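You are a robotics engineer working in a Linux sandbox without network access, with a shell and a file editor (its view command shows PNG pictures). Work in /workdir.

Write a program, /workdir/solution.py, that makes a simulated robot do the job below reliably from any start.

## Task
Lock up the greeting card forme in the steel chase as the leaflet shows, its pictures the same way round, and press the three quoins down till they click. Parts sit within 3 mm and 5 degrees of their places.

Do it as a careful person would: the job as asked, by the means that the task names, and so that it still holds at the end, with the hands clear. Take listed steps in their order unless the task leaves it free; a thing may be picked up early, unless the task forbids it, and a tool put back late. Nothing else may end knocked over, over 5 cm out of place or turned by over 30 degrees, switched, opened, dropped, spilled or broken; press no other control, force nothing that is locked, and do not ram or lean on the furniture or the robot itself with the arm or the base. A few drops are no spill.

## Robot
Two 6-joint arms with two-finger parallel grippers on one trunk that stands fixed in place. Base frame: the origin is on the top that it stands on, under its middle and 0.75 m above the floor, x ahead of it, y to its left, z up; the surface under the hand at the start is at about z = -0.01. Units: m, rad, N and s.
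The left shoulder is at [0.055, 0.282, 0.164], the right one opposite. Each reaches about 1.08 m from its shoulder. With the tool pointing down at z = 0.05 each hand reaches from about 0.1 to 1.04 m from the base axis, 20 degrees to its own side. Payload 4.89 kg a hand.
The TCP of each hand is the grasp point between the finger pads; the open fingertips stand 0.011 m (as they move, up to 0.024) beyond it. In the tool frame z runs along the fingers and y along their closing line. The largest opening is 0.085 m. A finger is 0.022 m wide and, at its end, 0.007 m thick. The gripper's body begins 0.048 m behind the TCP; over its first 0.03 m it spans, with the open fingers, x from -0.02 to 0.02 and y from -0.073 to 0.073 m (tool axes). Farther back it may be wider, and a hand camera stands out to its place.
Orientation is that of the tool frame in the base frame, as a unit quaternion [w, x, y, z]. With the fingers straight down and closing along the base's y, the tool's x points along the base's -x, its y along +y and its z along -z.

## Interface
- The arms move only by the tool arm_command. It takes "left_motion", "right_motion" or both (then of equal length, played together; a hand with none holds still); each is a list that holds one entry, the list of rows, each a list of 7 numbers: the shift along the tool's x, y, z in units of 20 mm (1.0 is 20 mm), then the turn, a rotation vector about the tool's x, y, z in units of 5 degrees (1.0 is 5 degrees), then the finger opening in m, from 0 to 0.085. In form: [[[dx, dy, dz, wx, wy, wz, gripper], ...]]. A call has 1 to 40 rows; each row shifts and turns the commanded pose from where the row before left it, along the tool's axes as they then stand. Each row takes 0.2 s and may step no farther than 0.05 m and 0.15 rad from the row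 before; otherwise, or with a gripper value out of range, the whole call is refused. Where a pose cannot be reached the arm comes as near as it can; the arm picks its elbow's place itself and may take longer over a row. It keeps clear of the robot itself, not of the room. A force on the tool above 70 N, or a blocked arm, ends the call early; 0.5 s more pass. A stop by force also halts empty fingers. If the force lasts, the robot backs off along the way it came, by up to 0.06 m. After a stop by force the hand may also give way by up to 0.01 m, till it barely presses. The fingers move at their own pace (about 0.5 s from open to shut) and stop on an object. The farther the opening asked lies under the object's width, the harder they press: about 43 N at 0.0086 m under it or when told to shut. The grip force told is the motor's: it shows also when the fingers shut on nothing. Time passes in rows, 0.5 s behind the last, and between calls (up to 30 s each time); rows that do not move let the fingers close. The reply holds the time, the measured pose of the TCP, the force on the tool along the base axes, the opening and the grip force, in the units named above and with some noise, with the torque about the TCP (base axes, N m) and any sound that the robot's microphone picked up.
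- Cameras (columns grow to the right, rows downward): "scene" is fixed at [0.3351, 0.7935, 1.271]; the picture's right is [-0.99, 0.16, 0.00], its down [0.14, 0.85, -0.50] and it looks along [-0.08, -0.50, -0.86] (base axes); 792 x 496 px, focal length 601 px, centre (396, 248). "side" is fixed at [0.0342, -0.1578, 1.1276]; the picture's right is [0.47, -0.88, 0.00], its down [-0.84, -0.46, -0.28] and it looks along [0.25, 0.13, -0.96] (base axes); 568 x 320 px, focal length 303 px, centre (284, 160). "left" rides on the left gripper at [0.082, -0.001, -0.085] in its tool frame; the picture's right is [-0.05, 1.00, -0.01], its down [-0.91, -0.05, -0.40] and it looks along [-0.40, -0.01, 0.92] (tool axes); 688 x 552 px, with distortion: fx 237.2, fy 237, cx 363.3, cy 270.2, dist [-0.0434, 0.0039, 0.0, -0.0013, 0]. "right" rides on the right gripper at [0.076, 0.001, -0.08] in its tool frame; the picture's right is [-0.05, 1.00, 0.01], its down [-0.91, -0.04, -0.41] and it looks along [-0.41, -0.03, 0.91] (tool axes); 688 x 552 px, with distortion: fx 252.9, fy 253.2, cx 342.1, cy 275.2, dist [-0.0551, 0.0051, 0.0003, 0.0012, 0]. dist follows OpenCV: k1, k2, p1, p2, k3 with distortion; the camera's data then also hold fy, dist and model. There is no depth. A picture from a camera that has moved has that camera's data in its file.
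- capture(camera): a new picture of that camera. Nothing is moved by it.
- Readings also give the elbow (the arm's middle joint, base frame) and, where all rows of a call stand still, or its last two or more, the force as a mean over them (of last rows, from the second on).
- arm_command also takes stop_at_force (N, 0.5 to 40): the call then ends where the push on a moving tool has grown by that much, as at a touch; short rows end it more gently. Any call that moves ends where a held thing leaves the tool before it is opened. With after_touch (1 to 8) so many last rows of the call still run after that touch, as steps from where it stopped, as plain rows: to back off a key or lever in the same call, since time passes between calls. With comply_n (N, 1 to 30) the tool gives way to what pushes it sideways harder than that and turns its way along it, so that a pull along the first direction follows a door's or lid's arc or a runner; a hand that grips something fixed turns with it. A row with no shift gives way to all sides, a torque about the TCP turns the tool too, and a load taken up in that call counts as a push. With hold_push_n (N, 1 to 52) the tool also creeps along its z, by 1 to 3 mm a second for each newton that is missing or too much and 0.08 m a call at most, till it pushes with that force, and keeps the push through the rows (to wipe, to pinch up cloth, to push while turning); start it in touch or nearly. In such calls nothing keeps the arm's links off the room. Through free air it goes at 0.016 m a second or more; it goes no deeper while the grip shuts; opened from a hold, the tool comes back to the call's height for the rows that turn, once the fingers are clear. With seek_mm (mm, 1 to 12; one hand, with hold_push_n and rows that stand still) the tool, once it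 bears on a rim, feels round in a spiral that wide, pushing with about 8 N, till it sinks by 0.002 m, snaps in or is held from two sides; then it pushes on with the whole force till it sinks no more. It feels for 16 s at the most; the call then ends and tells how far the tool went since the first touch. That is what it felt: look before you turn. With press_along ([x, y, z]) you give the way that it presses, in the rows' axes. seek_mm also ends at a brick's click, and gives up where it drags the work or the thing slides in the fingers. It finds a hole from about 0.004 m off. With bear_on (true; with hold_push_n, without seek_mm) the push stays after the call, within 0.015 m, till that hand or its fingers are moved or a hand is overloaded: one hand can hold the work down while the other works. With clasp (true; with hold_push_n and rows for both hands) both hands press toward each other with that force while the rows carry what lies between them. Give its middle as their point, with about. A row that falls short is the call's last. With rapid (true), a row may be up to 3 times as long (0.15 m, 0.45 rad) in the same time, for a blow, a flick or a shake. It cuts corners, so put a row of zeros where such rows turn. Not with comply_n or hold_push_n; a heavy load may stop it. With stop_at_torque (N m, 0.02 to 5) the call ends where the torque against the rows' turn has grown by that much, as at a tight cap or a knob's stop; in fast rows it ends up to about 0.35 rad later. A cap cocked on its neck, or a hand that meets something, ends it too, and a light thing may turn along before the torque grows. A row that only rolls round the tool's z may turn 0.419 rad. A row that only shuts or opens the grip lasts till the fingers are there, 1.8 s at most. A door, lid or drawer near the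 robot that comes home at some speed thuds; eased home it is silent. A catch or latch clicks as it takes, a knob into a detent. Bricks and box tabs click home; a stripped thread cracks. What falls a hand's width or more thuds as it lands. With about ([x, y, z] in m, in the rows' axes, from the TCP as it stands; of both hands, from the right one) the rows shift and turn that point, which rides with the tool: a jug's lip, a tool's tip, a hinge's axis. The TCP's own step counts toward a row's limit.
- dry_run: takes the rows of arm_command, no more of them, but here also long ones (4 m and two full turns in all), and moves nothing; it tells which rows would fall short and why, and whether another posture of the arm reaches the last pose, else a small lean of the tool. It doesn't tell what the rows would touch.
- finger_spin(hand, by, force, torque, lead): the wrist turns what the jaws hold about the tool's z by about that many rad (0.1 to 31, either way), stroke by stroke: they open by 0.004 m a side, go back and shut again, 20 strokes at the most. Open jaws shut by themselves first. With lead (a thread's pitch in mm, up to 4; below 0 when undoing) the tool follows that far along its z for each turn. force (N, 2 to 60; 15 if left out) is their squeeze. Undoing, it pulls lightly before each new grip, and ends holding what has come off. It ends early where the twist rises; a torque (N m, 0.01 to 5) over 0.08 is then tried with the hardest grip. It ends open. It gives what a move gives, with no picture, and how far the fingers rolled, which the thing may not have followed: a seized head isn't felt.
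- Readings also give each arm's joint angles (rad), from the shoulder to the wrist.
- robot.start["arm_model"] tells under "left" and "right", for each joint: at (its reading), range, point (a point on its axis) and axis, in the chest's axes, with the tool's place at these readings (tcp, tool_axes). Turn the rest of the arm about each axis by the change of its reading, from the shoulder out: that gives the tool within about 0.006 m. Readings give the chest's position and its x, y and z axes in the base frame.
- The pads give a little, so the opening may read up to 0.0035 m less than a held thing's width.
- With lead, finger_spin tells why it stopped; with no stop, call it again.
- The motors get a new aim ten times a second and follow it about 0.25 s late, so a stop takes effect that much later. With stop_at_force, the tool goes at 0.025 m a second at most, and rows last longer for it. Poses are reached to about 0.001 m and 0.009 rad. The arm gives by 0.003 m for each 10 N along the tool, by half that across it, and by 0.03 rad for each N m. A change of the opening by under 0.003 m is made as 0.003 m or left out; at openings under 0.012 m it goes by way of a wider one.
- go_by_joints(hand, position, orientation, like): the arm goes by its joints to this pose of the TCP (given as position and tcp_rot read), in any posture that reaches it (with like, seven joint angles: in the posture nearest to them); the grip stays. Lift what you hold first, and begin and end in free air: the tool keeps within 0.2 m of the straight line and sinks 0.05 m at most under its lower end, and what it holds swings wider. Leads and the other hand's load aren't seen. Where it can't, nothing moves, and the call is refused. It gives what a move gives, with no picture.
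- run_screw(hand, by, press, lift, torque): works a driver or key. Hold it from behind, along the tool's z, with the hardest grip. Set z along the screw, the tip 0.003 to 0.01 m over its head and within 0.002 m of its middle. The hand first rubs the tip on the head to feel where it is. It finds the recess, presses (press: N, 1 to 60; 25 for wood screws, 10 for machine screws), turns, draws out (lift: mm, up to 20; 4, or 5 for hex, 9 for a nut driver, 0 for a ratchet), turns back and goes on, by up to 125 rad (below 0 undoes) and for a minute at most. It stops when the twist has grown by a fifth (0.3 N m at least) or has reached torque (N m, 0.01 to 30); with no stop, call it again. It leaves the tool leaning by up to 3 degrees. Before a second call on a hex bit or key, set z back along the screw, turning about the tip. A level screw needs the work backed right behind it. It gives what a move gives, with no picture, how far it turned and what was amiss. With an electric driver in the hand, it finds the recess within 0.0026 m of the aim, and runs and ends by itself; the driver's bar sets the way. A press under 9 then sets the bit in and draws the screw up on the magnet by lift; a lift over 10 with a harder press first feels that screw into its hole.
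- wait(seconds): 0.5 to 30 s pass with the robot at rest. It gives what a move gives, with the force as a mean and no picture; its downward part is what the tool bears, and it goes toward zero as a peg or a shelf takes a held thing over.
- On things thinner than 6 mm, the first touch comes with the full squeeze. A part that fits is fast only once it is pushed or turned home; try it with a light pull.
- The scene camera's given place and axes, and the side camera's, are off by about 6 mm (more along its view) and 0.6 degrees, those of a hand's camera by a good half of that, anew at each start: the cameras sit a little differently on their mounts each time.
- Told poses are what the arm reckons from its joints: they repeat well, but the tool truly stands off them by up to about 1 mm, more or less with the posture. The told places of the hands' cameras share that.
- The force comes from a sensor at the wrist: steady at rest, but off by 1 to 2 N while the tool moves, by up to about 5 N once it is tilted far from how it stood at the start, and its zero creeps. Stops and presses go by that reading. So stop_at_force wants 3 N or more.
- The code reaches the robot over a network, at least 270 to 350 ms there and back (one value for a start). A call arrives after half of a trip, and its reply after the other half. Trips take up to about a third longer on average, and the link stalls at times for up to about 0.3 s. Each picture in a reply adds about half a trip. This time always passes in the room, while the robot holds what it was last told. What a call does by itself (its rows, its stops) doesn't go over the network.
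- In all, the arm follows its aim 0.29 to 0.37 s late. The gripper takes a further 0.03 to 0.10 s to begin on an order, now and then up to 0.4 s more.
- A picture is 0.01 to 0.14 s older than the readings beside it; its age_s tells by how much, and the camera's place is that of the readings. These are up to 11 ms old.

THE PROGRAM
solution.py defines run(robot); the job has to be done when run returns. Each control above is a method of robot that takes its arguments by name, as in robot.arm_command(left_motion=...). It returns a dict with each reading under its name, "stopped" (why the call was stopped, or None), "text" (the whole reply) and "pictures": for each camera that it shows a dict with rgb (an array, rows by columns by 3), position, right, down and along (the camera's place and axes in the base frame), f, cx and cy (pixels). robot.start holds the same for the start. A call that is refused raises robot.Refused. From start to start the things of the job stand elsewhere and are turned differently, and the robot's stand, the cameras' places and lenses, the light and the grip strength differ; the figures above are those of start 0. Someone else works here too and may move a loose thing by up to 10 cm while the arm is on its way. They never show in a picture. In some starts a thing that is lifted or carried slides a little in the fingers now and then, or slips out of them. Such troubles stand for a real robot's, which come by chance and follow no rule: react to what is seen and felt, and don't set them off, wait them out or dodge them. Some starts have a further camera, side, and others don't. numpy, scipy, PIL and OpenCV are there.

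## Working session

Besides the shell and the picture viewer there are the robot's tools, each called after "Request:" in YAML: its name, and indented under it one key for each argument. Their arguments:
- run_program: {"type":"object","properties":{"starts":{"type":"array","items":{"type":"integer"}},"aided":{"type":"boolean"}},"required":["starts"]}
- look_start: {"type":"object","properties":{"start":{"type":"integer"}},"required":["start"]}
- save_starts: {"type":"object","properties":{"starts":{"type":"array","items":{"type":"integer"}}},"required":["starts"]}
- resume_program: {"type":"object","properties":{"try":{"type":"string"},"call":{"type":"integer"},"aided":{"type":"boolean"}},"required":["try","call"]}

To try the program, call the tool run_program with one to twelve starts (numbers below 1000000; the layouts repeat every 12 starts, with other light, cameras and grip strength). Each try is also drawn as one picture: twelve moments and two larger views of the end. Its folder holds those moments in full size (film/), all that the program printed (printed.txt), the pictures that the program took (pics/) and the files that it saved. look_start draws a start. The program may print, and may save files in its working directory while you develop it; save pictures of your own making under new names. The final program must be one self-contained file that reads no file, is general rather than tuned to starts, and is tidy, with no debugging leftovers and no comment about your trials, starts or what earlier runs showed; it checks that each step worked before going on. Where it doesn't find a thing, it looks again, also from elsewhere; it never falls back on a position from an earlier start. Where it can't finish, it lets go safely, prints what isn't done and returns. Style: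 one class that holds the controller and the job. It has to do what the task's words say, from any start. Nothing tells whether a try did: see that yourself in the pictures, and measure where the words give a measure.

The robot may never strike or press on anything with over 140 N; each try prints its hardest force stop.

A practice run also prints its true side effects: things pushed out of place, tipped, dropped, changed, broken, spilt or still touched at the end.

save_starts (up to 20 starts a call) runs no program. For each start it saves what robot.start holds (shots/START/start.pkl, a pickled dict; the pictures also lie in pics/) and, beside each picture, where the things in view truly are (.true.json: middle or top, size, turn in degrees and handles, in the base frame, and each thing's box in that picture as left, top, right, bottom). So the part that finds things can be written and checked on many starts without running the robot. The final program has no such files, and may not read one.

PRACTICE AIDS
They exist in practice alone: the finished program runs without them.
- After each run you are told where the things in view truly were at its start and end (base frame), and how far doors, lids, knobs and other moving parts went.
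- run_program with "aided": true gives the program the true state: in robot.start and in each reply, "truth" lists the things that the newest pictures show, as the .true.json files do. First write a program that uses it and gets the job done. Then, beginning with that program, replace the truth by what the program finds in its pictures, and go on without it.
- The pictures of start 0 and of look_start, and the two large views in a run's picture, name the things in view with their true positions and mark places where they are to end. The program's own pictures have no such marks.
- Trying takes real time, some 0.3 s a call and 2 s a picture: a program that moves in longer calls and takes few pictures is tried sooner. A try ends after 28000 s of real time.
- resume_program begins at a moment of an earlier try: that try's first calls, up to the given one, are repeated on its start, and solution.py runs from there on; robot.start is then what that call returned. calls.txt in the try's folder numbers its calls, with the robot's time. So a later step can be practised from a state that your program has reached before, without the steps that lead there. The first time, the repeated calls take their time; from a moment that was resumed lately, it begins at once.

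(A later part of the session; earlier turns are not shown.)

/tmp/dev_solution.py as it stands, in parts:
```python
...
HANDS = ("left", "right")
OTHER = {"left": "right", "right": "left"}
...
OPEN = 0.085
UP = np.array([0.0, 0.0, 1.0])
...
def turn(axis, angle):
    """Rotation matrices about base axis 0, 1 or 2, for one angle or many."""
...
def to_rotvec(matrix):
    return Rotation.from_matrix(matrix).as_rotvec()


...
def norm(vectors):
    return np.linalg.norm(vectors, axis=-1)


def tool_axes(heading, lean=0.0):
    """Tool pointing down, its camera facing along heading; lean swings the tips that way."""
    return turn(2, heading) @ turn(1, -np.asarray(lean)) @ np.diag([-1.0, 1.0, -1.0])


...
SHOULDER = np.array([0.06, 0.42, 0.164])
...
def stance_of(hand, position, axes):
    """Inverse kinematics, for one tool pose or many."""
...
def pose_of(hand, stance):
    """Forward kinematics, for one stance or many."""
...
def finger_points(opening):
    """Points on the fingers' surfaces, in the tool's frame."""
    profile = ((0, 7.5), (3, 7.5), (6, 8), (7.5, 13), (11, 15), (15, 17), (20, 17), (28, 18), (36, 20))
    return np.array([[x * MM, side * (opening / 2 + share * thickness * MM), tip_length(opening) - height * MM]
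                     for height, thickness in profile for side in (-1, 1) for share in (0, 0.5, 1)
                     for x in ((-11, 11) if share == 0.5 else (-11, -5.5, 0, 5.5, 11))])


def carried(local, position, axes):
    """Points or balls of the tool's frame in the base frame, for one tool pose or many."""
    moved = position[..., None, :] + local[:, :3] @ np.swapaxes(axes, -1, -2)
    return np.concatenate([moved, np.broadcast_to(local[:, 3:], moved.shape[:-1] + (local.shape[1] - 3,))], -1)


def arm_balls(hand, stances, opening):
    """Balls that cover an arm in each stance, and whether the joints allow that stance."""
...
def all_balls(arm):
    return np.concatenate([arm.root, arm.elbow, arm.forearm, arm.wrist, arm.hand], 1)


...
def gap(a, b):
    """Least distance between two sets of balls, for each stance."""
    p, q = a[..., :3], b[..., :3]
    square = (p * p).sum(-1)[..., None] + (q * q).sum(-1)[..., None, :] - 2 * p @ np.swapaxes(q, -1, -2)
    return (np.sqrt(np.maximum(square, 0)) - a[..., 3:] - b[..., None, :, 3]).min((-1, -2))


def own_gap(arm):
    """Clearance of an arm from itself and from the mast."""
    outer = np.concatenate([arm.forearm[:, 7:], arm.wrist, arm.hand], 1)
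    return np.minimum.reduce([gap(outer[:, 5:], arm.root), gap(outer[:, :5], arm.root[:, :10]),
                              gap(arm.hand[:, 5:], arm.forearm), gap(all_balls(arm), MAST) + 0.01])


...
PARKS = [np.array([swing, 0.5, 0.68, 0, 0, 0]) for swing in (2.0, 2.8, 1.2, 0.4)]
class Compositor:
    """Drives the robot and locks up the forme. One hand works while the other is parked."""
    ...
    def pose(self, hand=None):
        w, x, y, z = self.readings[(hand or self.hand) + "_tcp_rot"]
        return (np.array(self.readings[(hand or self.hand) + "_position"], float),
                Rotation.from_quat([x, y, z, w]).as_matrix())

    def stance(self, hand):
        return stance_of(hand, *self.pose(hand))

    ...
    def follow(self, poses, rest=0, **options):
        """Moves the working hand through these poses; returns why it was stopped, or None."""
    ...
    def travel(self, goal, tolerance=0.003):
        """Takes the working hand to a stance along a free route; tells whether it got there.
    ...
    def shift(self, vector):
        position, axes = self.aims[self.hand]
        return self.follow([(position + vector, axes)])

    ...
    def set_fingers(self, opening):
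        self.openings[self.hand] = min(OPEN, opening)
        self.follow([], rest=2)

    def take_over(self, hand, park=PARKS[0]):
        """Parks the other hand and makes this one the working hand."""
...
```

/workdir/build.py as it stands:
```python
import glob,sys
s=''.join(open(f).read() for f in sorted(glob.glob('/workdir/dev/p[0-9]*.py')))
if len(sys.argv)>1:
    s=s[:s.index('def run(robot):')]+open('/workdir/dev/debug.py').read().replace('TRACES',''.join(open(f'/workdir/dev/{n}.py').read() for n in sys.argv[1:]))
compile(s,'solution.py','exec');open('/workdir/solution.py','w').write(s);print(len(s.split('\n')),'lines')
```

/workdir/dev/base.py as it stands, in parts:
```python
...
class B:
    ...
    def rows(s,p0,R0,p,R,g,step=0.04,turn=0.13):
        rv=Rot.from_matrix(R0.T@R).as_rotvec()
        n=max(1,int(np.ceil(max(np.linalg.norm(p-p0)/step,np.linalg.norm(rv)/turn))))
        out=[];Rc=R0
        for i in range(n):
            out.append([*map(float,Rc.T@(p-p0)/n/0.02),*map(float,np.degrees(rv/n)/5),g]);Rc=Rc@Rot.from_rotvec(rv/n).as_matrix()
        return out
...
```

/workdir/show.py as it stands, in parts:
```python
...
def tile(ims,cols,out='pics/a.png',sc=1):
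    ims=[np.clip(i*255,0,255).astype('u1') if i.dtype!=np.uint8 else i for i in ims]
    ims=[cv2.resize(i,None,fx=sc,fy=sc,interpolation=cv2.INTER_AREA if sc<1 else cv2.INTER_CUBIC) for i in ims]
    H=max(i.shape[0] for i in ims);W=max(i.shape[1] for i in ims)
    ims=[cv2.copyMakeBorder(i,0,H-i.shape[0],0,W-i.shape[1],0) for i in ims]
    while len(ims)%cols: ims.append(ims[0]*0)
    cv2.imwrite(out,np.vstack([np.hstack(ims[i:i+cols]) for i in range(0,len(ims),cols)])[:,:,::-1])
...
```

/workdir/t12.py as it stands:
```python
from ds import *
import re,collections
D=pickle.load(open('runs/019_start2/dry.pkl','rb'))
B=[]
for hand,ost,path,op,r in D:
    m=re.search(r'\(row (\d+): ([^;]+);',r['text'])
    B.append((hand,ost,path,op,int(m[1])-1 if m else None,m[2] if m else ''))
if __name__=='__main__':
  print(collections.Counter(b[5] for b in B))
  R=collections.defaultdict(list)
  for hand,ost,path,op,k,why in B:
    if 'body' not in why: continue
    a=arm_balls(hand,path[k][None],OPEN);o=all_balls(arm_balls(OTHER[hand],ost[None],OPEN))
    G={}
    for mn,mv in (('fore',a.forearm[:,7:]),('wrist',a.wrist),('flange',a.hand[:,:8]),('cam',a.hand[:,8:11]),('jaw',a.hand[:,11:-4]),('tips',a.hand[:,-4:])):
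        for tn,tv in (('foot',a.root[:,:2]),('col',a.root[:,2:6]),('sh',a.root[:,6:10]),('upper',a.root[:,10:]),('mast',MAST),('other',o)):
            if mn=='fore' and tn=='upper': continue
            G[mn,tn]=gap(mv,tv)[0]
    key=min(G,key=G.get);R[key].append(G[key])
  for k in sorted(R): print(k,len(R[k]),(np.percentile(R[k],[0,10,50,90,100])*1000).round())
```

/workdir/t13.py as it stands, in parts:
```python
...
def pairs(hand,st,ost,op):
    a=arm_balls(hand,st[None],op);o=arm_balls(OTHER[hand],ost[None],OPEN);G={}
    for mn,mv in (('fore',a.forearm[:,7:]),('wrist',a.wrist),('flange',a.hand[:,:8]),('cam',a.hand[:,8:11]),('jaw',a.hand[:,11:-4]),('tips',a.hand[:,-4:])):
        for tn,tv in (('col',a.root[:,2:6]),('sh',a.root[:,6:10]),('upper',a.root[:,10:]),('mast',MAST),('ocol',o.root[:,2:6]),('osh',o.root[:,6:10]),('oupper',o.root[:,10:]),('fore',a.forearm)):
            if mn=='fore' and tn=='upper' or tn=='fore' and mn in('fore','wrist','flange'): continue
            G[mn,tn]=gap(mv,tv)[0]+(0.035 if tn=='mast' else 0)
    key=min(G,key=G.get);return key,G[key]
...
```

```bash
cd /workdir && cat > t20.py <<'E'
from t13 import *
np.set_printoptions(linewidth=200,suppress=True,precision=3)
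def info(hand,st,ost):
    a=arm_balls(hand,st[None],OPEN);key,g=pairs(hand,st,ost,OPEN);out=[]
    for nm,b in (('cam',a.hand[0,8:11]),('jaw',a.hand[0,11:-4]),('tips',a.hand[0,-4:])):
        d=np.c_[b[:,0]-0.06,abs(b[:,1])-0.42];r=norm(d)-b[:,3];i=r.argmin();out.append('%s r%.0f z%.0f a%.0f'%(nm,r[i]*1000,b[i,2]*1000,np.degrees(np.arctan2(d[i,1],d[i,0]))))
    print(hand[0],st.round(2),key,round(g*1000),'|',' | '.join(out),'| cam-wrist %.0f'%(gap(a.hand[:,8:],a.wrist[:,:8])[0]*1000), 'wr-up %.0f'%(gap(a.wrist,a.root[:,10:])[0]*1000),'fl-sh %.0f'%(gap(a.hand[:,:8],a.root)[0]*1000))
P=np.array([2,.5,.68,0,0,0])
for st in ([-0.15,0.26,0.25,0.61,0.37,-0.44],[-0.41,0.26,0.25,0.57,0.4,-0.55],[0.02,0.24,0.27,0.62,0.36,-0.4],[-1.18,0.21,0.28,0.35,0.41,-0.9],[0.35,0.28,0.23,0.88,0.23,-0.46],[-0.31,0.28,0.23,0.78,0.49,-0.15],[0.06,0.28,0.23,0.82,0.31,0.03],[-0.27,0.24,0.25,0.58,0.39,-0.58]): info('left',np.array(st),P)
for st in ([-1.12,0.79,0.28,0.13,-0.48,-1.85],[-1.06,0.65,0.25,-0.38,-0.65,2.15]): info('right',np.array(st),P)
print()
for hand,ost,path,op,k,why in B:
    if 'body' in why and pairs(hand,path[k],ost,OPEN)[1]>0.0235: info(hand,path[k],ost)
E
OMP_NUM_THREADS=1 python t20.py
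```

```text
l [-0.15  0.26  0.25  0.61  0.37 -0.44] ('cam', 'sh') 38 | cam r111 z189 a-30 | jaw r144 z95 a-51 | tips r125 z64 a-48 | cam-wrist 52 wr-up 77 fl-sh 85
l [-0.41  0.26  0.25  0.57  0.4  -0.55] ('cam', 'sh') 46 | cam r116 z187 a-39 | jaw r140 z94 a-63 | tips r124 z62 a-58 | cam-wrist 47 wr-up 73 fl-sh 89
l [ 0.02  0.24  0.27  0.62  0.36 -0.4 ] ('cam', 'sh') 23 | cam r92 z210 a-25 | jaw r132 z115 a-47 | tips r112 z84 a-45 | cam-wrist 54 wr-up 83 fl-sh 63
l [-1.18  0.21  0.28  0.35  0.41 -0.9 ] ('jaw', 'sh') 27 | cam r99 z195 a-77 | jaw r112 z109 a-109 | tips r104 z73 a-101 | cam-wrist 46 wr-up 44 fl-sh 62
l [ 0.35  0.28  0.23  0.88  0.23 -0.46] ('jaw', 'sh') 28 | cam r119 z199 a-7 | jaw r139 z93 a7 | tips r114 z70 a2 | cam-wrist 62 wr-up 110 fl-sh 78
l [-0.31  0.28  0.23  0.78  0.49 -0.15] ('cam', 'sh') 48 | cam r120 z197 a-40 | jaw r138 z91 a-53 | tips r114 z68 a-47 | cam-wrist 50 wr-up 98 fl-sh 94
l [0.06 0.28 0.23 0.82 0.31 0.03] ('cam', 'sh') 33 | cam r125 z192 a-33 | jaw r133 z113 a-3 | tips r111 z83 a-4 | cam-wrist 66 wr-up 103 fl-sh 85
l [-0.27  0.24  0.25  0.58  0.39 -0.58] ('cam', 'sh') 27 | cam r97 z187 a-34 | jaw r124 z96 a-61 | tips r106 z64 a-57 | cam-wrist 48 wr-up 63 fl-sh 68
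r [-1.12  0.79  0.28  0.13 -0.48 -1.85] ('jaw', 'osh') -11 | cam r99 z176 a-22 | jaw r122 z103 a3 | tips r109 z67 a-1 | cam-wrist 97 wr-up 245 fl-sh 388
r [-1.06  0.65  0.25 -0.38 -0.65  2.15] ('cam', 'osh') 28 | cam r108 z195 a-36 | jaw r130 z101 a-60 | tips r111 z71 a-55 | cam-wrist 90 wr-up 269 fl-sh 319

l [-1.76  0.75  0.3   0.57  0.65 -0.38] ('cam', 'fore') 29 | cam r214 z173 a-142 | jaw r160 z180 a-124 | tips r172 z163 a-119 | cam-wrist 28 wr-up 245 fl-sh 388
l [-1.23  0.65  0.28 -0.08 -0.26 -1.8 ] ('jaw', 'ocol') 25 | cam r130 z155 a-84 | jaw r89 z95 a-60 | tips r97 z73 a-64 | cam-wrist 99 wr-up 254 fl-sh 351
l [-1.06  0.8   0.2   0.68 -0.62  0.68] ('tips', 'ocol') 35 | cam r127 z169 a-44 | jaw r103 z71 a-26 | tips r98 z46 a-42 | cam-wrist 83 wr-up 246 fl-sh 381
l [-1.3   0.68  0.28 -0.07  0.16  1.07] ('jaw', 'ocol') 29 | cam r135 z126 a-89 | jaw r95 z102 a-52 | tips r110 z61 a-51 | cam-wrist 93 wr-up 256 fl-sh 356
l [-0.98  0.22  0.26  0.5   0.43  2.54] ('jaw', 'sh') 29 | cam r113 z178 a-78 | jaw r114 z102 a-101 | tips r99 z70 a-95 | cam-wrist 61 wr-up 56 fl-sh 59
l [-1.35  0.7   0.27 -0.08  0.43  0.92] ('jaw', 'ocol') 28 | cam r135 z105 a-83 | jaw r94 z102 a-47 | tips r120 z54 a-41 | cam-wrist 87 wr-up 256 fl-sh 356
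l [ 0.89  0.13  0.38 -0.37 -0.07  2.82] ('wrist', 'upper') 26 | cam r165 z229 a10 | jaw r209 z222 a19 | tips r238 z172 a28 | cam-wrist 79 wr-up 26 fl-sh 96
l [-1.17  0.65  0.29 -0.31 -0.24 -0.08] ('jaw', 'ocol') 30 | cam r131 z178 a-38 | jaw r96 z121 a-63 | tips r98 z80 a-57 | cam-wrist 72 wr-up 263 fl-sh 328
r [-1.04  0.72  0.22  0.31 -0.74  0.8 ] ('tips', 'ocol') 34 | cam r145 z168 a-58 | jaw r109 z89 a-32 | tips r99 z57 a-43 | cam-wrist 86 wr-up 245 fl-sh 388
r [-1.26  0.82  0.29 -0.46  0.37 -2.48] ('wrist', 'ocol') 36 | cam r127 z151 a1 | jaw r169 z155 a13 | tips r206 z108 a23 | cam-wrist 82 wr-up 261 fl-sh 346
r [-1.24  0.81  0.26 -0.57  0.18  0.37] ('wrist', 'ocol') 33 | cam r110 z98 a-4 | jaw r154 z123 a28 | tips r189 z79 a31 | cam-wrist 75 wr-up 268 fl-sh 327
r [-1.16  0.7   0.28  0.19 -0.43  1.17] ('jaw', 'ocol') 24 | cam r114 z185 a-83 | jaw r89 z99 a-54 | tips r96 z79 a-60 | cam-wrist 96 wr-up 246 fl-sh 383
r [ 0.6   0.27  0.3   0.7   0.14 -0.38] ('tips', 'sh') 25 | cam r117 z245 a-0 | jaw r147 z145 a17 | tips r129 z115 a11 | cam-wrist 68 wr-up 128 fl-sh 82
r [ 0.72  0.13  0.35 -0.19  0.29  1.18] ('wrist', 'upper') 24 | cam r153 z231 a24 | jaw r109 z157 a16 | tips r124 z137 a19 | cam-wrist 96 wr-up 24 fl-sh 64
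r [-1.07  0.62  0.24 -0.12 -0.74  1.48] ('tips', 'ocol') 38 | cam r132 z189 a-73 | jaw r118 z107 a-44 | tips r104 z74 a-52 | cam-wrist 105 wr-up 251 fl-sh 344
r [-1.71  0.76  0.18  0.78  0.57 -0.33] ('cam', 'fore') 40 | cam r197 z64 a-137 | jaw r159 z83 a-119 | tips r180 z57 a-110 | cam-wrist 36 wr-up 246 fl-sh 380
r [-1.27  0.85  0.35 -0.19  0.52  0.74] ('flange', 'oupper') 46 | cam r116 z190 a-9 | jaw r181 z203 a8 | tips r217 z148 a14 | cam-wrist 78 wr-up 246 fl-sh 383
r [-1.25  0.86  0.26  0.3   0.59  1.7 ] ('flange', 'oupper') 36 | cam r122 z96 a-11 | jaw r197 z126 a-18 | tips r243 z89 a-29 | cam-wrist 59 wr-up 243 fl-sh 395
r [-0.63  0.25  0.22  0.68  0.51 -0.27] ('cam', 'sh') 28 | cam r101 z179 a-56 | jaw r122 z74 a-72 | tips r101 z49 a-65 | cam-wrist 44 wr-up 65 fl-sh 79
r [-1.23  0.83  0.2   0.93  0.09 -0.25] ('wrist', 'ocol') 43 | cam r130 z80 a-38 | jaw r136 z106 a-63 | tips r179 z74 a-71 | cam-wrist 70 wr-up 258 fl-sh 315
r [-1.25  0.85  0.29  0.34  0.45  2.35] ('flange', 'oupper') 38 | cam r122 z128 a3 | jaw r152 z145 a-31 | tips r187 z100 a-33 | cam-wrist 59 wr-up 244 fl-sh 389
r [-1.23  0.64  0.28 -0.3  -0.31 -0.97] ('cam', 'ocol') 24 | cam r89 z167 a-72 | jaw r111 z100 a-42 | tips r102 z62 a-44 | cam-wrist 91 wr-up 261 fl-sh 325
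r [-1.06  0.8   0.22 -0.19 -0.77  1.68] ('cam', 'osh') 35 | cam r114 z177 a7 | jaw r114 z76 a-13 | tips r103 z48 a-1 | cam-wrist 101 wr-up 256 fl-sh 362
```

```bash
cd /workdir && cat > t21.py <<'E'
from t12 import *
np.set_printoptions(linewidth=200,suppress=True,precision=3)
for name,sl in (('tips',slice(-4,None)),('jaw',slice(11,-4)),('cam',slice(8,11)),('flange',slice(0,8))):
  A=[]
  for hand,ost,path,op,k,why in B:
    a=arm_balls(hand,path[:k][-12:],OPEN);b=a.hand[:,sl].reshape(-1,4);A.append(b)
  b=np.vstack(A);d=np.c_[b[:,0]-0.06,abs(b[:,1])-0.42];r=norm(d)-b[:,3];an=np.degrees(np.arctan2(d[:,1],d[:,0]))
  print(name,'angle:',np.arange(-135,136,30))
  for z in np.arange(0,0.26,0.03):
    print('%4d'%(z*1000+15),np.array([min(r[(abs(b[:,2]-z-0.015)<0.015)&(abs(an-q)<15)],default=.999)*1000 for q in np.arange(-135,136,30)]).astype(int))
E
OMP_NUM_THREADS=1 python t21.py
```

```text
tips angle: [-135 -105  -75  -45  -15   15   45   75  105  135]
  15 [181 132  87  96 129 134  94 107 122 999]
  45 [184 129  98  98  94 106 101 110 126 127]
  75 [139 101  91  88  88  96  91 114 102 144]
 105 [127  95  75  75  75  78  77  98  87 171]
 135 [129  87  80  69  75  84  85 109  88 160]
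 165 [ 93  78  75  82  80  88  92 125 101 172]
 195 [999 120  74  74 158 193  94 999 999 999]
 225 [999 999 999 479 999 999 999 999 999 999]
 255 [999 999 999 999 999 999 999 999 999 999]
jaw angle: [-135 -105  -75  -45  -15   15   45   75  105  135]
  15 [999 232  94 254 999 999 999 999 999 999]
  45 [191 122 107 105 119 136 165 122 163 999]
  75 [183 100  82  86  82 122 106 109 136 139]
 105 [156  74  74  77  78  93 110 107 117 135]
 135 [127  74  74  75  73  90  91  95 117 102]
 165 [135  83  70  70  78  92 105 102  83 123]
 195 [ 91  68  71  65  79  95  85 103  95 166]
 225 [106  62  66  71  76 101  90 123 116 999]
 255 [999 999 128 154 152 999 133 999 999 999]
cam angle: [-135 -105  -75  -45  -15   15   45   75  105  135]
  15 [999 999 999 999 999 999 999 999 999 999]
  45 [999 220 231 130 999 167 999 999 999 999]
  75 [158 150 156  53 115 172 187 178 189 999]
 105 [248  97  61  64  69  89 166 181 145 999]
 135 [143  76  64  69  68  78 104  72 160 999]
 165 [156  77  66  47  74  81  80  75  73 999]
 195 [ 88  53  52  57  59  91  75  71 114 999]
 225 [104  66  35  53  63  67  68  85  72 137]
 255 [132  58  59  43  82  94  98  79 120 120]
flange angle: [-135 -105  -75  -45  -15   15   45   75  105  135]
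  15 [999 999 999 999 999 999 999 999 999 999]
  45 [999 999 999 999 999 999 999 999 999 999]
  75 [999 999 999 133 999 999 999 999 999 999]
 105 [167 149 124 109 161 158 165 207 201 999]
 135 [155 114 107  87  93 117 135 136 138 999]
 165 [139  96  79  87  82 101 145 125 149 999]
 195 [122  76  61  78  76 101 138 130 141 999]
 225 [115  45  44  63  69 110 143 139 129 999]
 255 [114  28  37  31  64 100 131 136 136 216]
```

```bash
cd /workdir && cat > dev/dry.py <<'E'
def lock_up(s):
    for s.hand in HANDS: s.shift(UP * max(0.0, 0.36 - s.pose()[0][2]))
    out = []; rng = np.random.default_rng(1)
    for hand in HANDS:
        s.take_over(hand, PARKS[0]); home = np.array([-0.5, 0.45, 0.40, 0, 0, 0]); s.travel(home); home = s.stance(hand)
        ost = s.stance(OTHER[hand]); other = all_balls(arm_balls(OTHER[hand], ost[None], OPEN))
        def g(st):
            a = arm_balls(hand, st, 0.06); a.hand = a.hand[:, :-4]; return np.where(a.allowed, np.minimum(own_gap(a), gap(all_balls(a), other)), -1)
        for real in (0.085, 0.03):
            s.set_fingers(real); s.follow([], rest=3); n = 0
            while n < 70:
                an = rng.uniform(-1.8, 0.5); d = np.array([np.cos(an), np.sin(an), 0]); z = rng.uniform(0.01, 0.07)
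                A = turn(2, rng.uniform(-3.14, 3.14)) @ turn(0, rng.uniform(-0.3, 0.3)) @ tool_axes(0, rng.uniform(-1, 0.75))
                P = np.array([0.06, 0.42, z]) + np.linspace(0.155, 0.085, 36)[:, None] * d
                st = stance_of(hand, P, A)
                if g(st[[0, 15, 28]]).min() < 0.02: continue
                path = np.vstack([np.linspace(home, st[0], 5)[1:], st])
                p, a = s.aims[hand]; rows = []; op = float(rng.choice([0.03, 0.085]))
                for q, b in zip(*pose_of(hand, path)):
                    rows.append([*((q - p) @ a / 0.02).tolist(), *(np.degrees(to_rotvec(a.T @ b)) / 5).tolist(), op]); p, a = q, b
                try: r = s.robot.r.dry_run(**{hand + '_motion': [rows]})
                except s.robot.Refused as e: r = {'text': 'REFUSED %s' % e}
                out.append((hand, ost, path, (real, op), {'text': r['text']})); n += 1
    pickle.dump(out, open('dry.pkl', 'wb'))
    return ['data only']
Compositor.lock_up = lock_up
E
python build.py traces dry
```

```text
2040 lines
```

Request:
run_program:
  starts: [2]
  aided: true

```text
start 2: the program ran to its end; ended at 163 s after 298 calls; force stops 0; side effects: none; picture: runs/024_start2/film.png
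truly, at the start (base frame, m): long wooden stick middle [0.203, 0.23, 0.002], turned -68.0 degrees; copper lantern die middle [0.226, 0.4, 0.005], turned 102.0 degrees; green spacer middle [0.313, -0.276, 0.003], turned 49.0 degrees; big brass die middle [0.108, -0.298, 0.005], turned -53.0 degrees; green spacer middle [0.362, -0.217, 0.003], turned 68.0 degrees; copper lantern die middle [0.256, -0.203, 0.005], turned -119.0 degrees; long wooden stick middle [0.389, 0.181, 0.002], turned 166.0 degrees; black quad middle [0.15, 0.371, 0.003], turned 103.0 degrees; long brass die middle [0.075, -0.176, 0.005], turned 144.0 degrees; small coin die middle [0.333, -0.456, 0.005], turned 157.0 degrees; black quad middle [0.387, -0.153, 0.003], turned 144.0 degrees; long wooden stick middle [0.346, 0.403, 0.002], turned 41.0 degrees; dark side stick middle [0.254, 0.263, 0.002], turned -1.0 degrees; red spring quoin middle [0.065, 0.276, 0.003], turned 50.0 degrees; red spring quoin middle [0.382, 0.106, 0.003], turned -93.0 degrees; blue spring quoin middle [0.418, -0.022, 0.003], turned 84.0 degrees
truly, at the end (base frame, m): long wooden stick middle [0.203, 0.23, 0.002], turned -68.0 degrees; copper lantern die middle [0.226, 0.4, 0.005], turned 102.0 degrees; green spacer middle [0.313, -0.276, 0.003], turned 49.0 degrees; green spacer middle [0.362, -0.217, 0.003], turned 68.0 degrees; copper lantern die middle [0.256, -0.203, 0.005], turned -119.0 degrees; long wooden stick middle [0.389, 0.181, 0.002], turned 166.0 degrees; black quad middle [0.15, 0.371, 0.003], turned 103.0 degrees; long brass die middle [0.075, -0.176, 0.005], turned 144.0 degrees; small coin die middle [0.333, -0.456, 0.005], turned 157.0 degrees; black quad middle [0.387, -0.153, 0.003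], turned 144.0 degrees; long wooden stick middle [0.346, 0.403, 0.002], turned 41.0 degrees; dark side stick middle [0.254, 0.263, 0.002], turned -1.0 degrees; red spring quoin middle [0.382, 0.106, 0.003], turned -93.0 degrees; blue spring quoin middle [0.418, -0.022, 0.003], turned 84.0 degrees
Not done: data only
calls 18 pictures 0 cpu 21 clock 162.9
```

```bash
cd /workdir && sed -i "s#runs/019_start2/dry.pkl#runs/'+os.environ.get('DRY','019')+'_start2/dry.pkl#" t12.py && cat > t22.py <<'E'
from t13 import *
np.set_printoptions(linewidth=200,suppress=True,precision=3)
R=collections.defaultdict(list);print(collections.Counter((b[5],b[4] is not None and b[4]<5) for b in B))
for hand,ost,path,op,k,why in B:
    if k is None or k<5: continue
    p,A=pose_of(hand,path[k-1]);o=[]
    for q in (0.03,OPEN):
        f=carried(finger_points(q),p,A);r=norm(f[:,:2]-SHOULDER[:2]);o+=[r.min(),f[r.argmin(),2]]
    key,g=pairs(hand,path[k-1],ost,OPEN)
    R[hand,op,why[-4:]].append(o+[g])
for k in sorted(R):
    a=np.array(R[k])*1000;print(k,len(a),'r30',np.percentile(a[:,0],[0,25,50,75,100]).round(),'r85',np.percentile(a[:,2],[0,25,50,75,100]).round(),'gap',np.percentile(a[:,4],[0,50,100]).round())
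for op in (0.03,0.085):
  a=np.vstack([R[k] for k in R if k[1][0]==op and k[2]=='body'])*1000
  for j in (0,2): print(op,j,[(z,np.percentile(a[abs(a[:,j+1]-z)<10,j],[10,50,90]).round().tolist()) for z in (0,20,40,60) if (abs(a[:,j+1]-z)<10).any()])
E
DRY=024 OMP_NUM_THREADS=1 python t22.py
```

```text
Counter({("the arm would meet the robot's body", False): 271, ('', False): 7, ("the arm would meet the robot's body", True): 2})
('left', (0.03, 0.03), 'body') 37 r30 [ 65.  82.  92.  99. 101.] r85 [ 66.  90. 100. 108. 116.] gap [22. 38. 54.]
('left', (0.03, 0.085), 'body') 33 r30 [ 64.  77.  90.  97. 102.] r85 [ 72.  89.  97. 111. 115.] gap [21. 37. 54.]
('left', (0.085, 0.03), 'body') 26 r30 [ 65.  74.  84.  91. 102.] r85 [ 70.  88.  93.  97. 101.] gap [13. 35. 44.]
('left', (0.085, 0.085), 'body') 36 r30 [ 65.  76.  81.  88. 101.] r85 [ 78.  87.  94.  99. 103.] gap [17. 33. 46.]
('right', (0.03, 0.03), 'body') 42 r30 [ 69.  80.  94. 101. 103.] r85 [ 72.  88.  99. 107. 117.] gap [23. 43. 54.]
('right', (0.03, 0.085), 'body') 28 r30 [ 69.  80.  93.  99. 104.] r85 [ 77.  86.  96. 106. 116.] gap [19. 39. 54.]
('right', (0.085, 0.03), 'body') 37 r30 [ 66.  78.  85.  91. 103.] r85 [ 83.  90.  95.  99. 103.] gap [15. 37. 50.]
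('right', (0.085, 0.085), 'body') 32 r30 [ 65.  78.  83.  92. 108.] r85 [ 77.  88.  94.  98. 104.] gap [13. 35. 49.]
0.03 0 [(0, [67.0, 77.0, 80.0]), (20, [72.0, 84.0, 93.0]), (40, [93.0, 100.0, 102.0]), (60, [97.0, 100.0, 102.0])]
0.03 2 [(0, [75.0, 85.0, 94.0]), (20, [75.0, 86.0, 97.0]), (40, [87.0, 99.0, 109.0]), (60, [97.0, 112.0, 116.0])]
0.085 0 [(0, [65.0, 70.0, 87.0]), (20, [68.0, 82.0, 95.0]), (40, [77.0, 88.0, 99.0]), (60, [74.0, 85.0, 96.0])]
0.085 2 [(0, [80.0, 80.0, 88.0]), (20, [80.0, 87.0, 95.0]), (40, [90.0, 96.0, 103.0]), (60, [91.0, 96.0, 101.0])]
```

```bash
cd /workdir && cat > t22.py <<'E'
from t13 import *
np.set_printoptions(linewidth=200,suppress=True,precision=3)
S=[(hand,ost,path[k-1],op[0]) for hand,ost,path,op,k,why in B if k is not None and k>=5]
F=[carried(finger_points(op),*pose_of(h,st)) for h,o,st,op in S]
f=np.vstack(F);r=norm(f[:,:2]-SHOULDER[:2])
print([(z,int(r[abs(f[:,2]*1000-z)<2.5].min()*1000)) for z in range(-15,100,5)])
for zc in np.arange(0.03,0.08,0.01):
    d=np.array([norm(x-[0.06,0.42,zc]).min() for x in F]);b=np.array([gap(arm_balls(h,st[None],op).hand,np.array([[0.06,0.42,zc,0]]))[0] for h,o,st,op in S])
    print(round(zc,2),(np.percentile(d,[0,10,25,50,75,90,100])*1000).round(),(np.percentile(b,[0,10,25,50,75,90,100])*1000).round())
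import matplotlib;matplotlib.use('Agg');import matplotlib.pyplot as P
P.figure(figsize=(8,6))
for (h,o,st,op),x in zip(S,F):
    r=norm(x[:,:2]-SHOULDER[:2]);i=r.argmin();P.plot(r[i]*1000,x[i,2]*1000,('r' if h=='left' else 'b')+('.' if op<0.05 else 'x'))
P.grid();P.savefig('pics/a.png',dpi=80)
E
DRY=024 OMP_NUM_THREADS=1 python t22.py
```

```text
[(-15, 77), (-10, 73), (-5, 67), (0, 63), (5, 66), (10, 66), (15, 65), (20, 69), (25, 74), (30, 77), (35, 83), (40, 85), (45, 86), (50, 86), (55, 88), (60, 90), (65, 86), (70, 87), (75, 86), (80, 82), (85, 86), (90, 91), (95, 97)]
0.03 [ 67.  79.  85.  94. 101. 104. 111.] [ 72.  84.  90.  99. 105. 108. 115.]
0.04 [ 70.  81.  87.  94. 100. 103. 108.] [ 75.  86.  91.  99. 105. 107. 112.]
0.05 [ 75.  85.  90.  96. 100. 102. 105.] [ 79.  89.  94. 100. 105. 107. 110.]
0.06 [ 80.  88.  92.  97. 101. 103. 107.] [ 84.  92.  96. 101. 105. 107. 112.]
0.07 [ 83.  93.  96. 100. 104. 106. 110.] [ 88.  96.  99. 104. 107. 109. 114.]Traceback (most recent call last):
  File "/workdir/t22.py", line 10, in <module>
    import matplotlib;matplotlib.use('Agg');import matplotlib.pyplot as P
    ^^^^^^^^^^^^^^^^^
ModuleNotFoundError: No module named 'matplotlib'
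```

```bash
cd /workdir && python - <<'E'
s=open('t22.py').read();s=s[:s.index('import matplotlib')].replace('np.arange(0.03,0.08,0.01)','np.arange(0.08,0.14,0.01)')
s+='''
im=np.full((560,560,3),255,'u1')
for v in range(50,121,10): cv2.line(im,((v-50)*8,0),((v-50)*8,560),(220,)*3);cv2.putText(im,str(v),((v-50)*8,555),0,0.4,0)
for v in range(-20,101,10): cv2.line(im,(0,450-v*5),(560,450-v*5),(220,)*3);cv2.putText(im,str(v),(0,450-v*5),0,0.4,0)
for (h,o,st,op),x in zip(S,F):
    r=norm(x[:,:2]-SHOULDER[:2]);i=r.argmin();cv2.circle(im,(int((r[i]*1000-50)*8),int(450-x[i,2]*5000)),3,(255,0,0) if h=='left' else (0,0,255),-1 if op<0.05 else 1)
tile([im],1)
'''
open('t22.py','w').write(s)
E
DRY=024 OMP_NUM_THREADS=1 python t22.py | tail -6
```

```text
0.09 [ 83. 100. 104. 109. 112. 115. 120.] [ 86. 101. 105. 110. 114. 117. 122.]
0.1 [ 85. 104. 109. 114. 118. 120. 126.] [ 84. 100. 106. 113. 118. 121. 127.]
0.11 [ 88. 108. 115. 120. 124. 127. 133.] [ 82.  99. 107. 114. 120. 125. 132.]
0.12 [ 92. 113. 120. 127. 130. 133. 139.] [ 81.  97. 107. 116. 123. 128. 138.]
0.13 [ 97. 118. 127. 133. 137. 140. 147.] [ 81.  96. 107. 116. 125. 131. 144.]
0.14 [103. 124. 133. 140. 145. 147. 154.] [ 82.  96. 106. 116. 127. 132. 148.]Traceback (most recent call last):
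  File "/workdir/t22.py", line 16, in <module>
    tile([im],1)
    ^^^^
NameError: name 'tile' is not defined. Did you mean: 'tilted'?
```

View /workdir/pics/a.png

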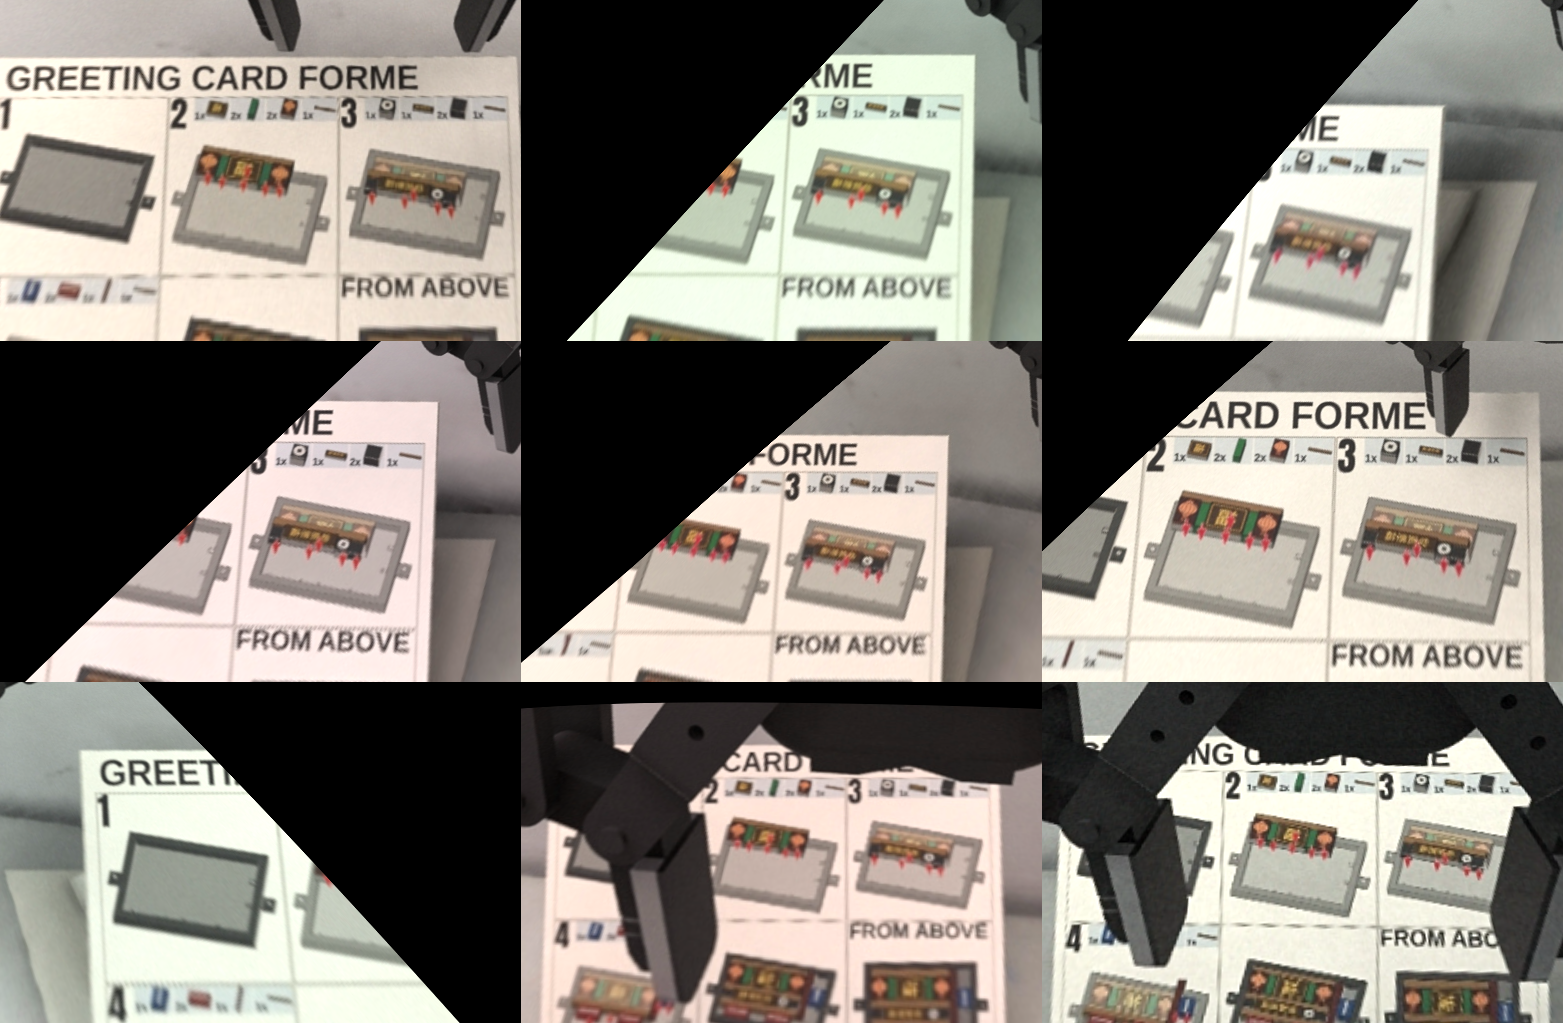

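```bash
cd /workdir && sed -i "s/^tile(\[im\],1)/cv2.imwrite('pics\/b.png',im)/" t22.py && DRY=024 OMP_NUM_THREADS=1 python t22.py | tail -1
```

```text
0.14 [103. 124. 133. 140. 145. 147. 154.] [ 82.  96. 106. 116. 127. 132. 148.]
```

View /workdir/pics/b.png

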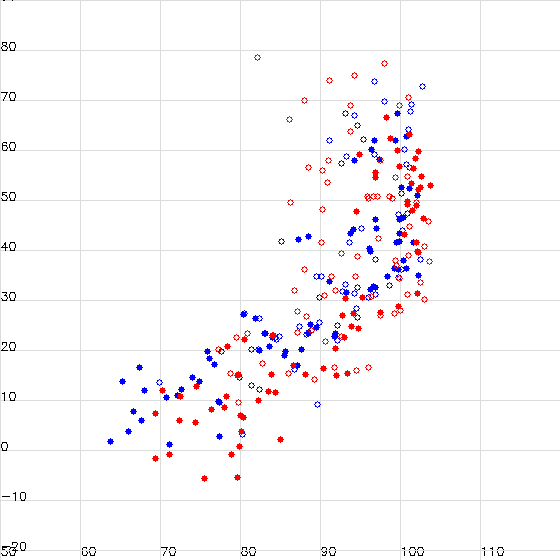

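```bash
cd /workdir && cat > t23.py <<'E'
from t13 import *
np.set_printoptions(linewidth=200,suppress=True,precision=3)
S=[(hand,ost,path[k-1],op[0]) for hand,ost,path,op,k,why in B if k is not None and k>=5]
S=[s for s in S if pairs(s[0],s[2],s[1],s[3])[0][1] not in('sh','osh','upper','fore') or pairs(s[0],s[2],s[1],s[3])[1]>0.028]
H=np.array([arm_balls(h,st[None],op).hand[0] for h,o,st,op in S]);print(len(H))
def g(q,b=H):
    r=np.hypot(b[...,0]-0.06,abs(b[...,1])-0.42);return (np.hypot(r-q[0],b[...,2]-q[1])-b[...,3]).min(-1)-q[2]
f=least_squares(g,[0.06,0.05,0.04],loss='soft_l1',f_scale=0.003).x;print(f,(np.percentile(g(f),[0,5,25,50,75,95,100])*1000).round())
for q in ([0.066,0.05,0],[0.055,0.055,0],[0.045,0.055,0],[0.05,0.055,0]): print(q,(np.percentile(g(q),[0,5,25,50,75,95,100])*1000).round())
E
DRY=024 OMP_NUM_THREADS=1 python t23.py
```

```text
238
[0.074 0.051 0.03 ] [-12.  -9.  -3.   0.   3.   5.   9.]
[0.066, 0.05, 0] [25. 29. 34. 37. 40. 43. 46.]
[0.055, 0.055, 0] [37. 40. 45. 49. 51. 55. 58.]
[0.045, 0.055, 0] [45. 50. 54. 58. 61. 64. 67.]
[0.05, 0.055, 0] [41. 45. 50. 53. 56. 59. 62.]
```

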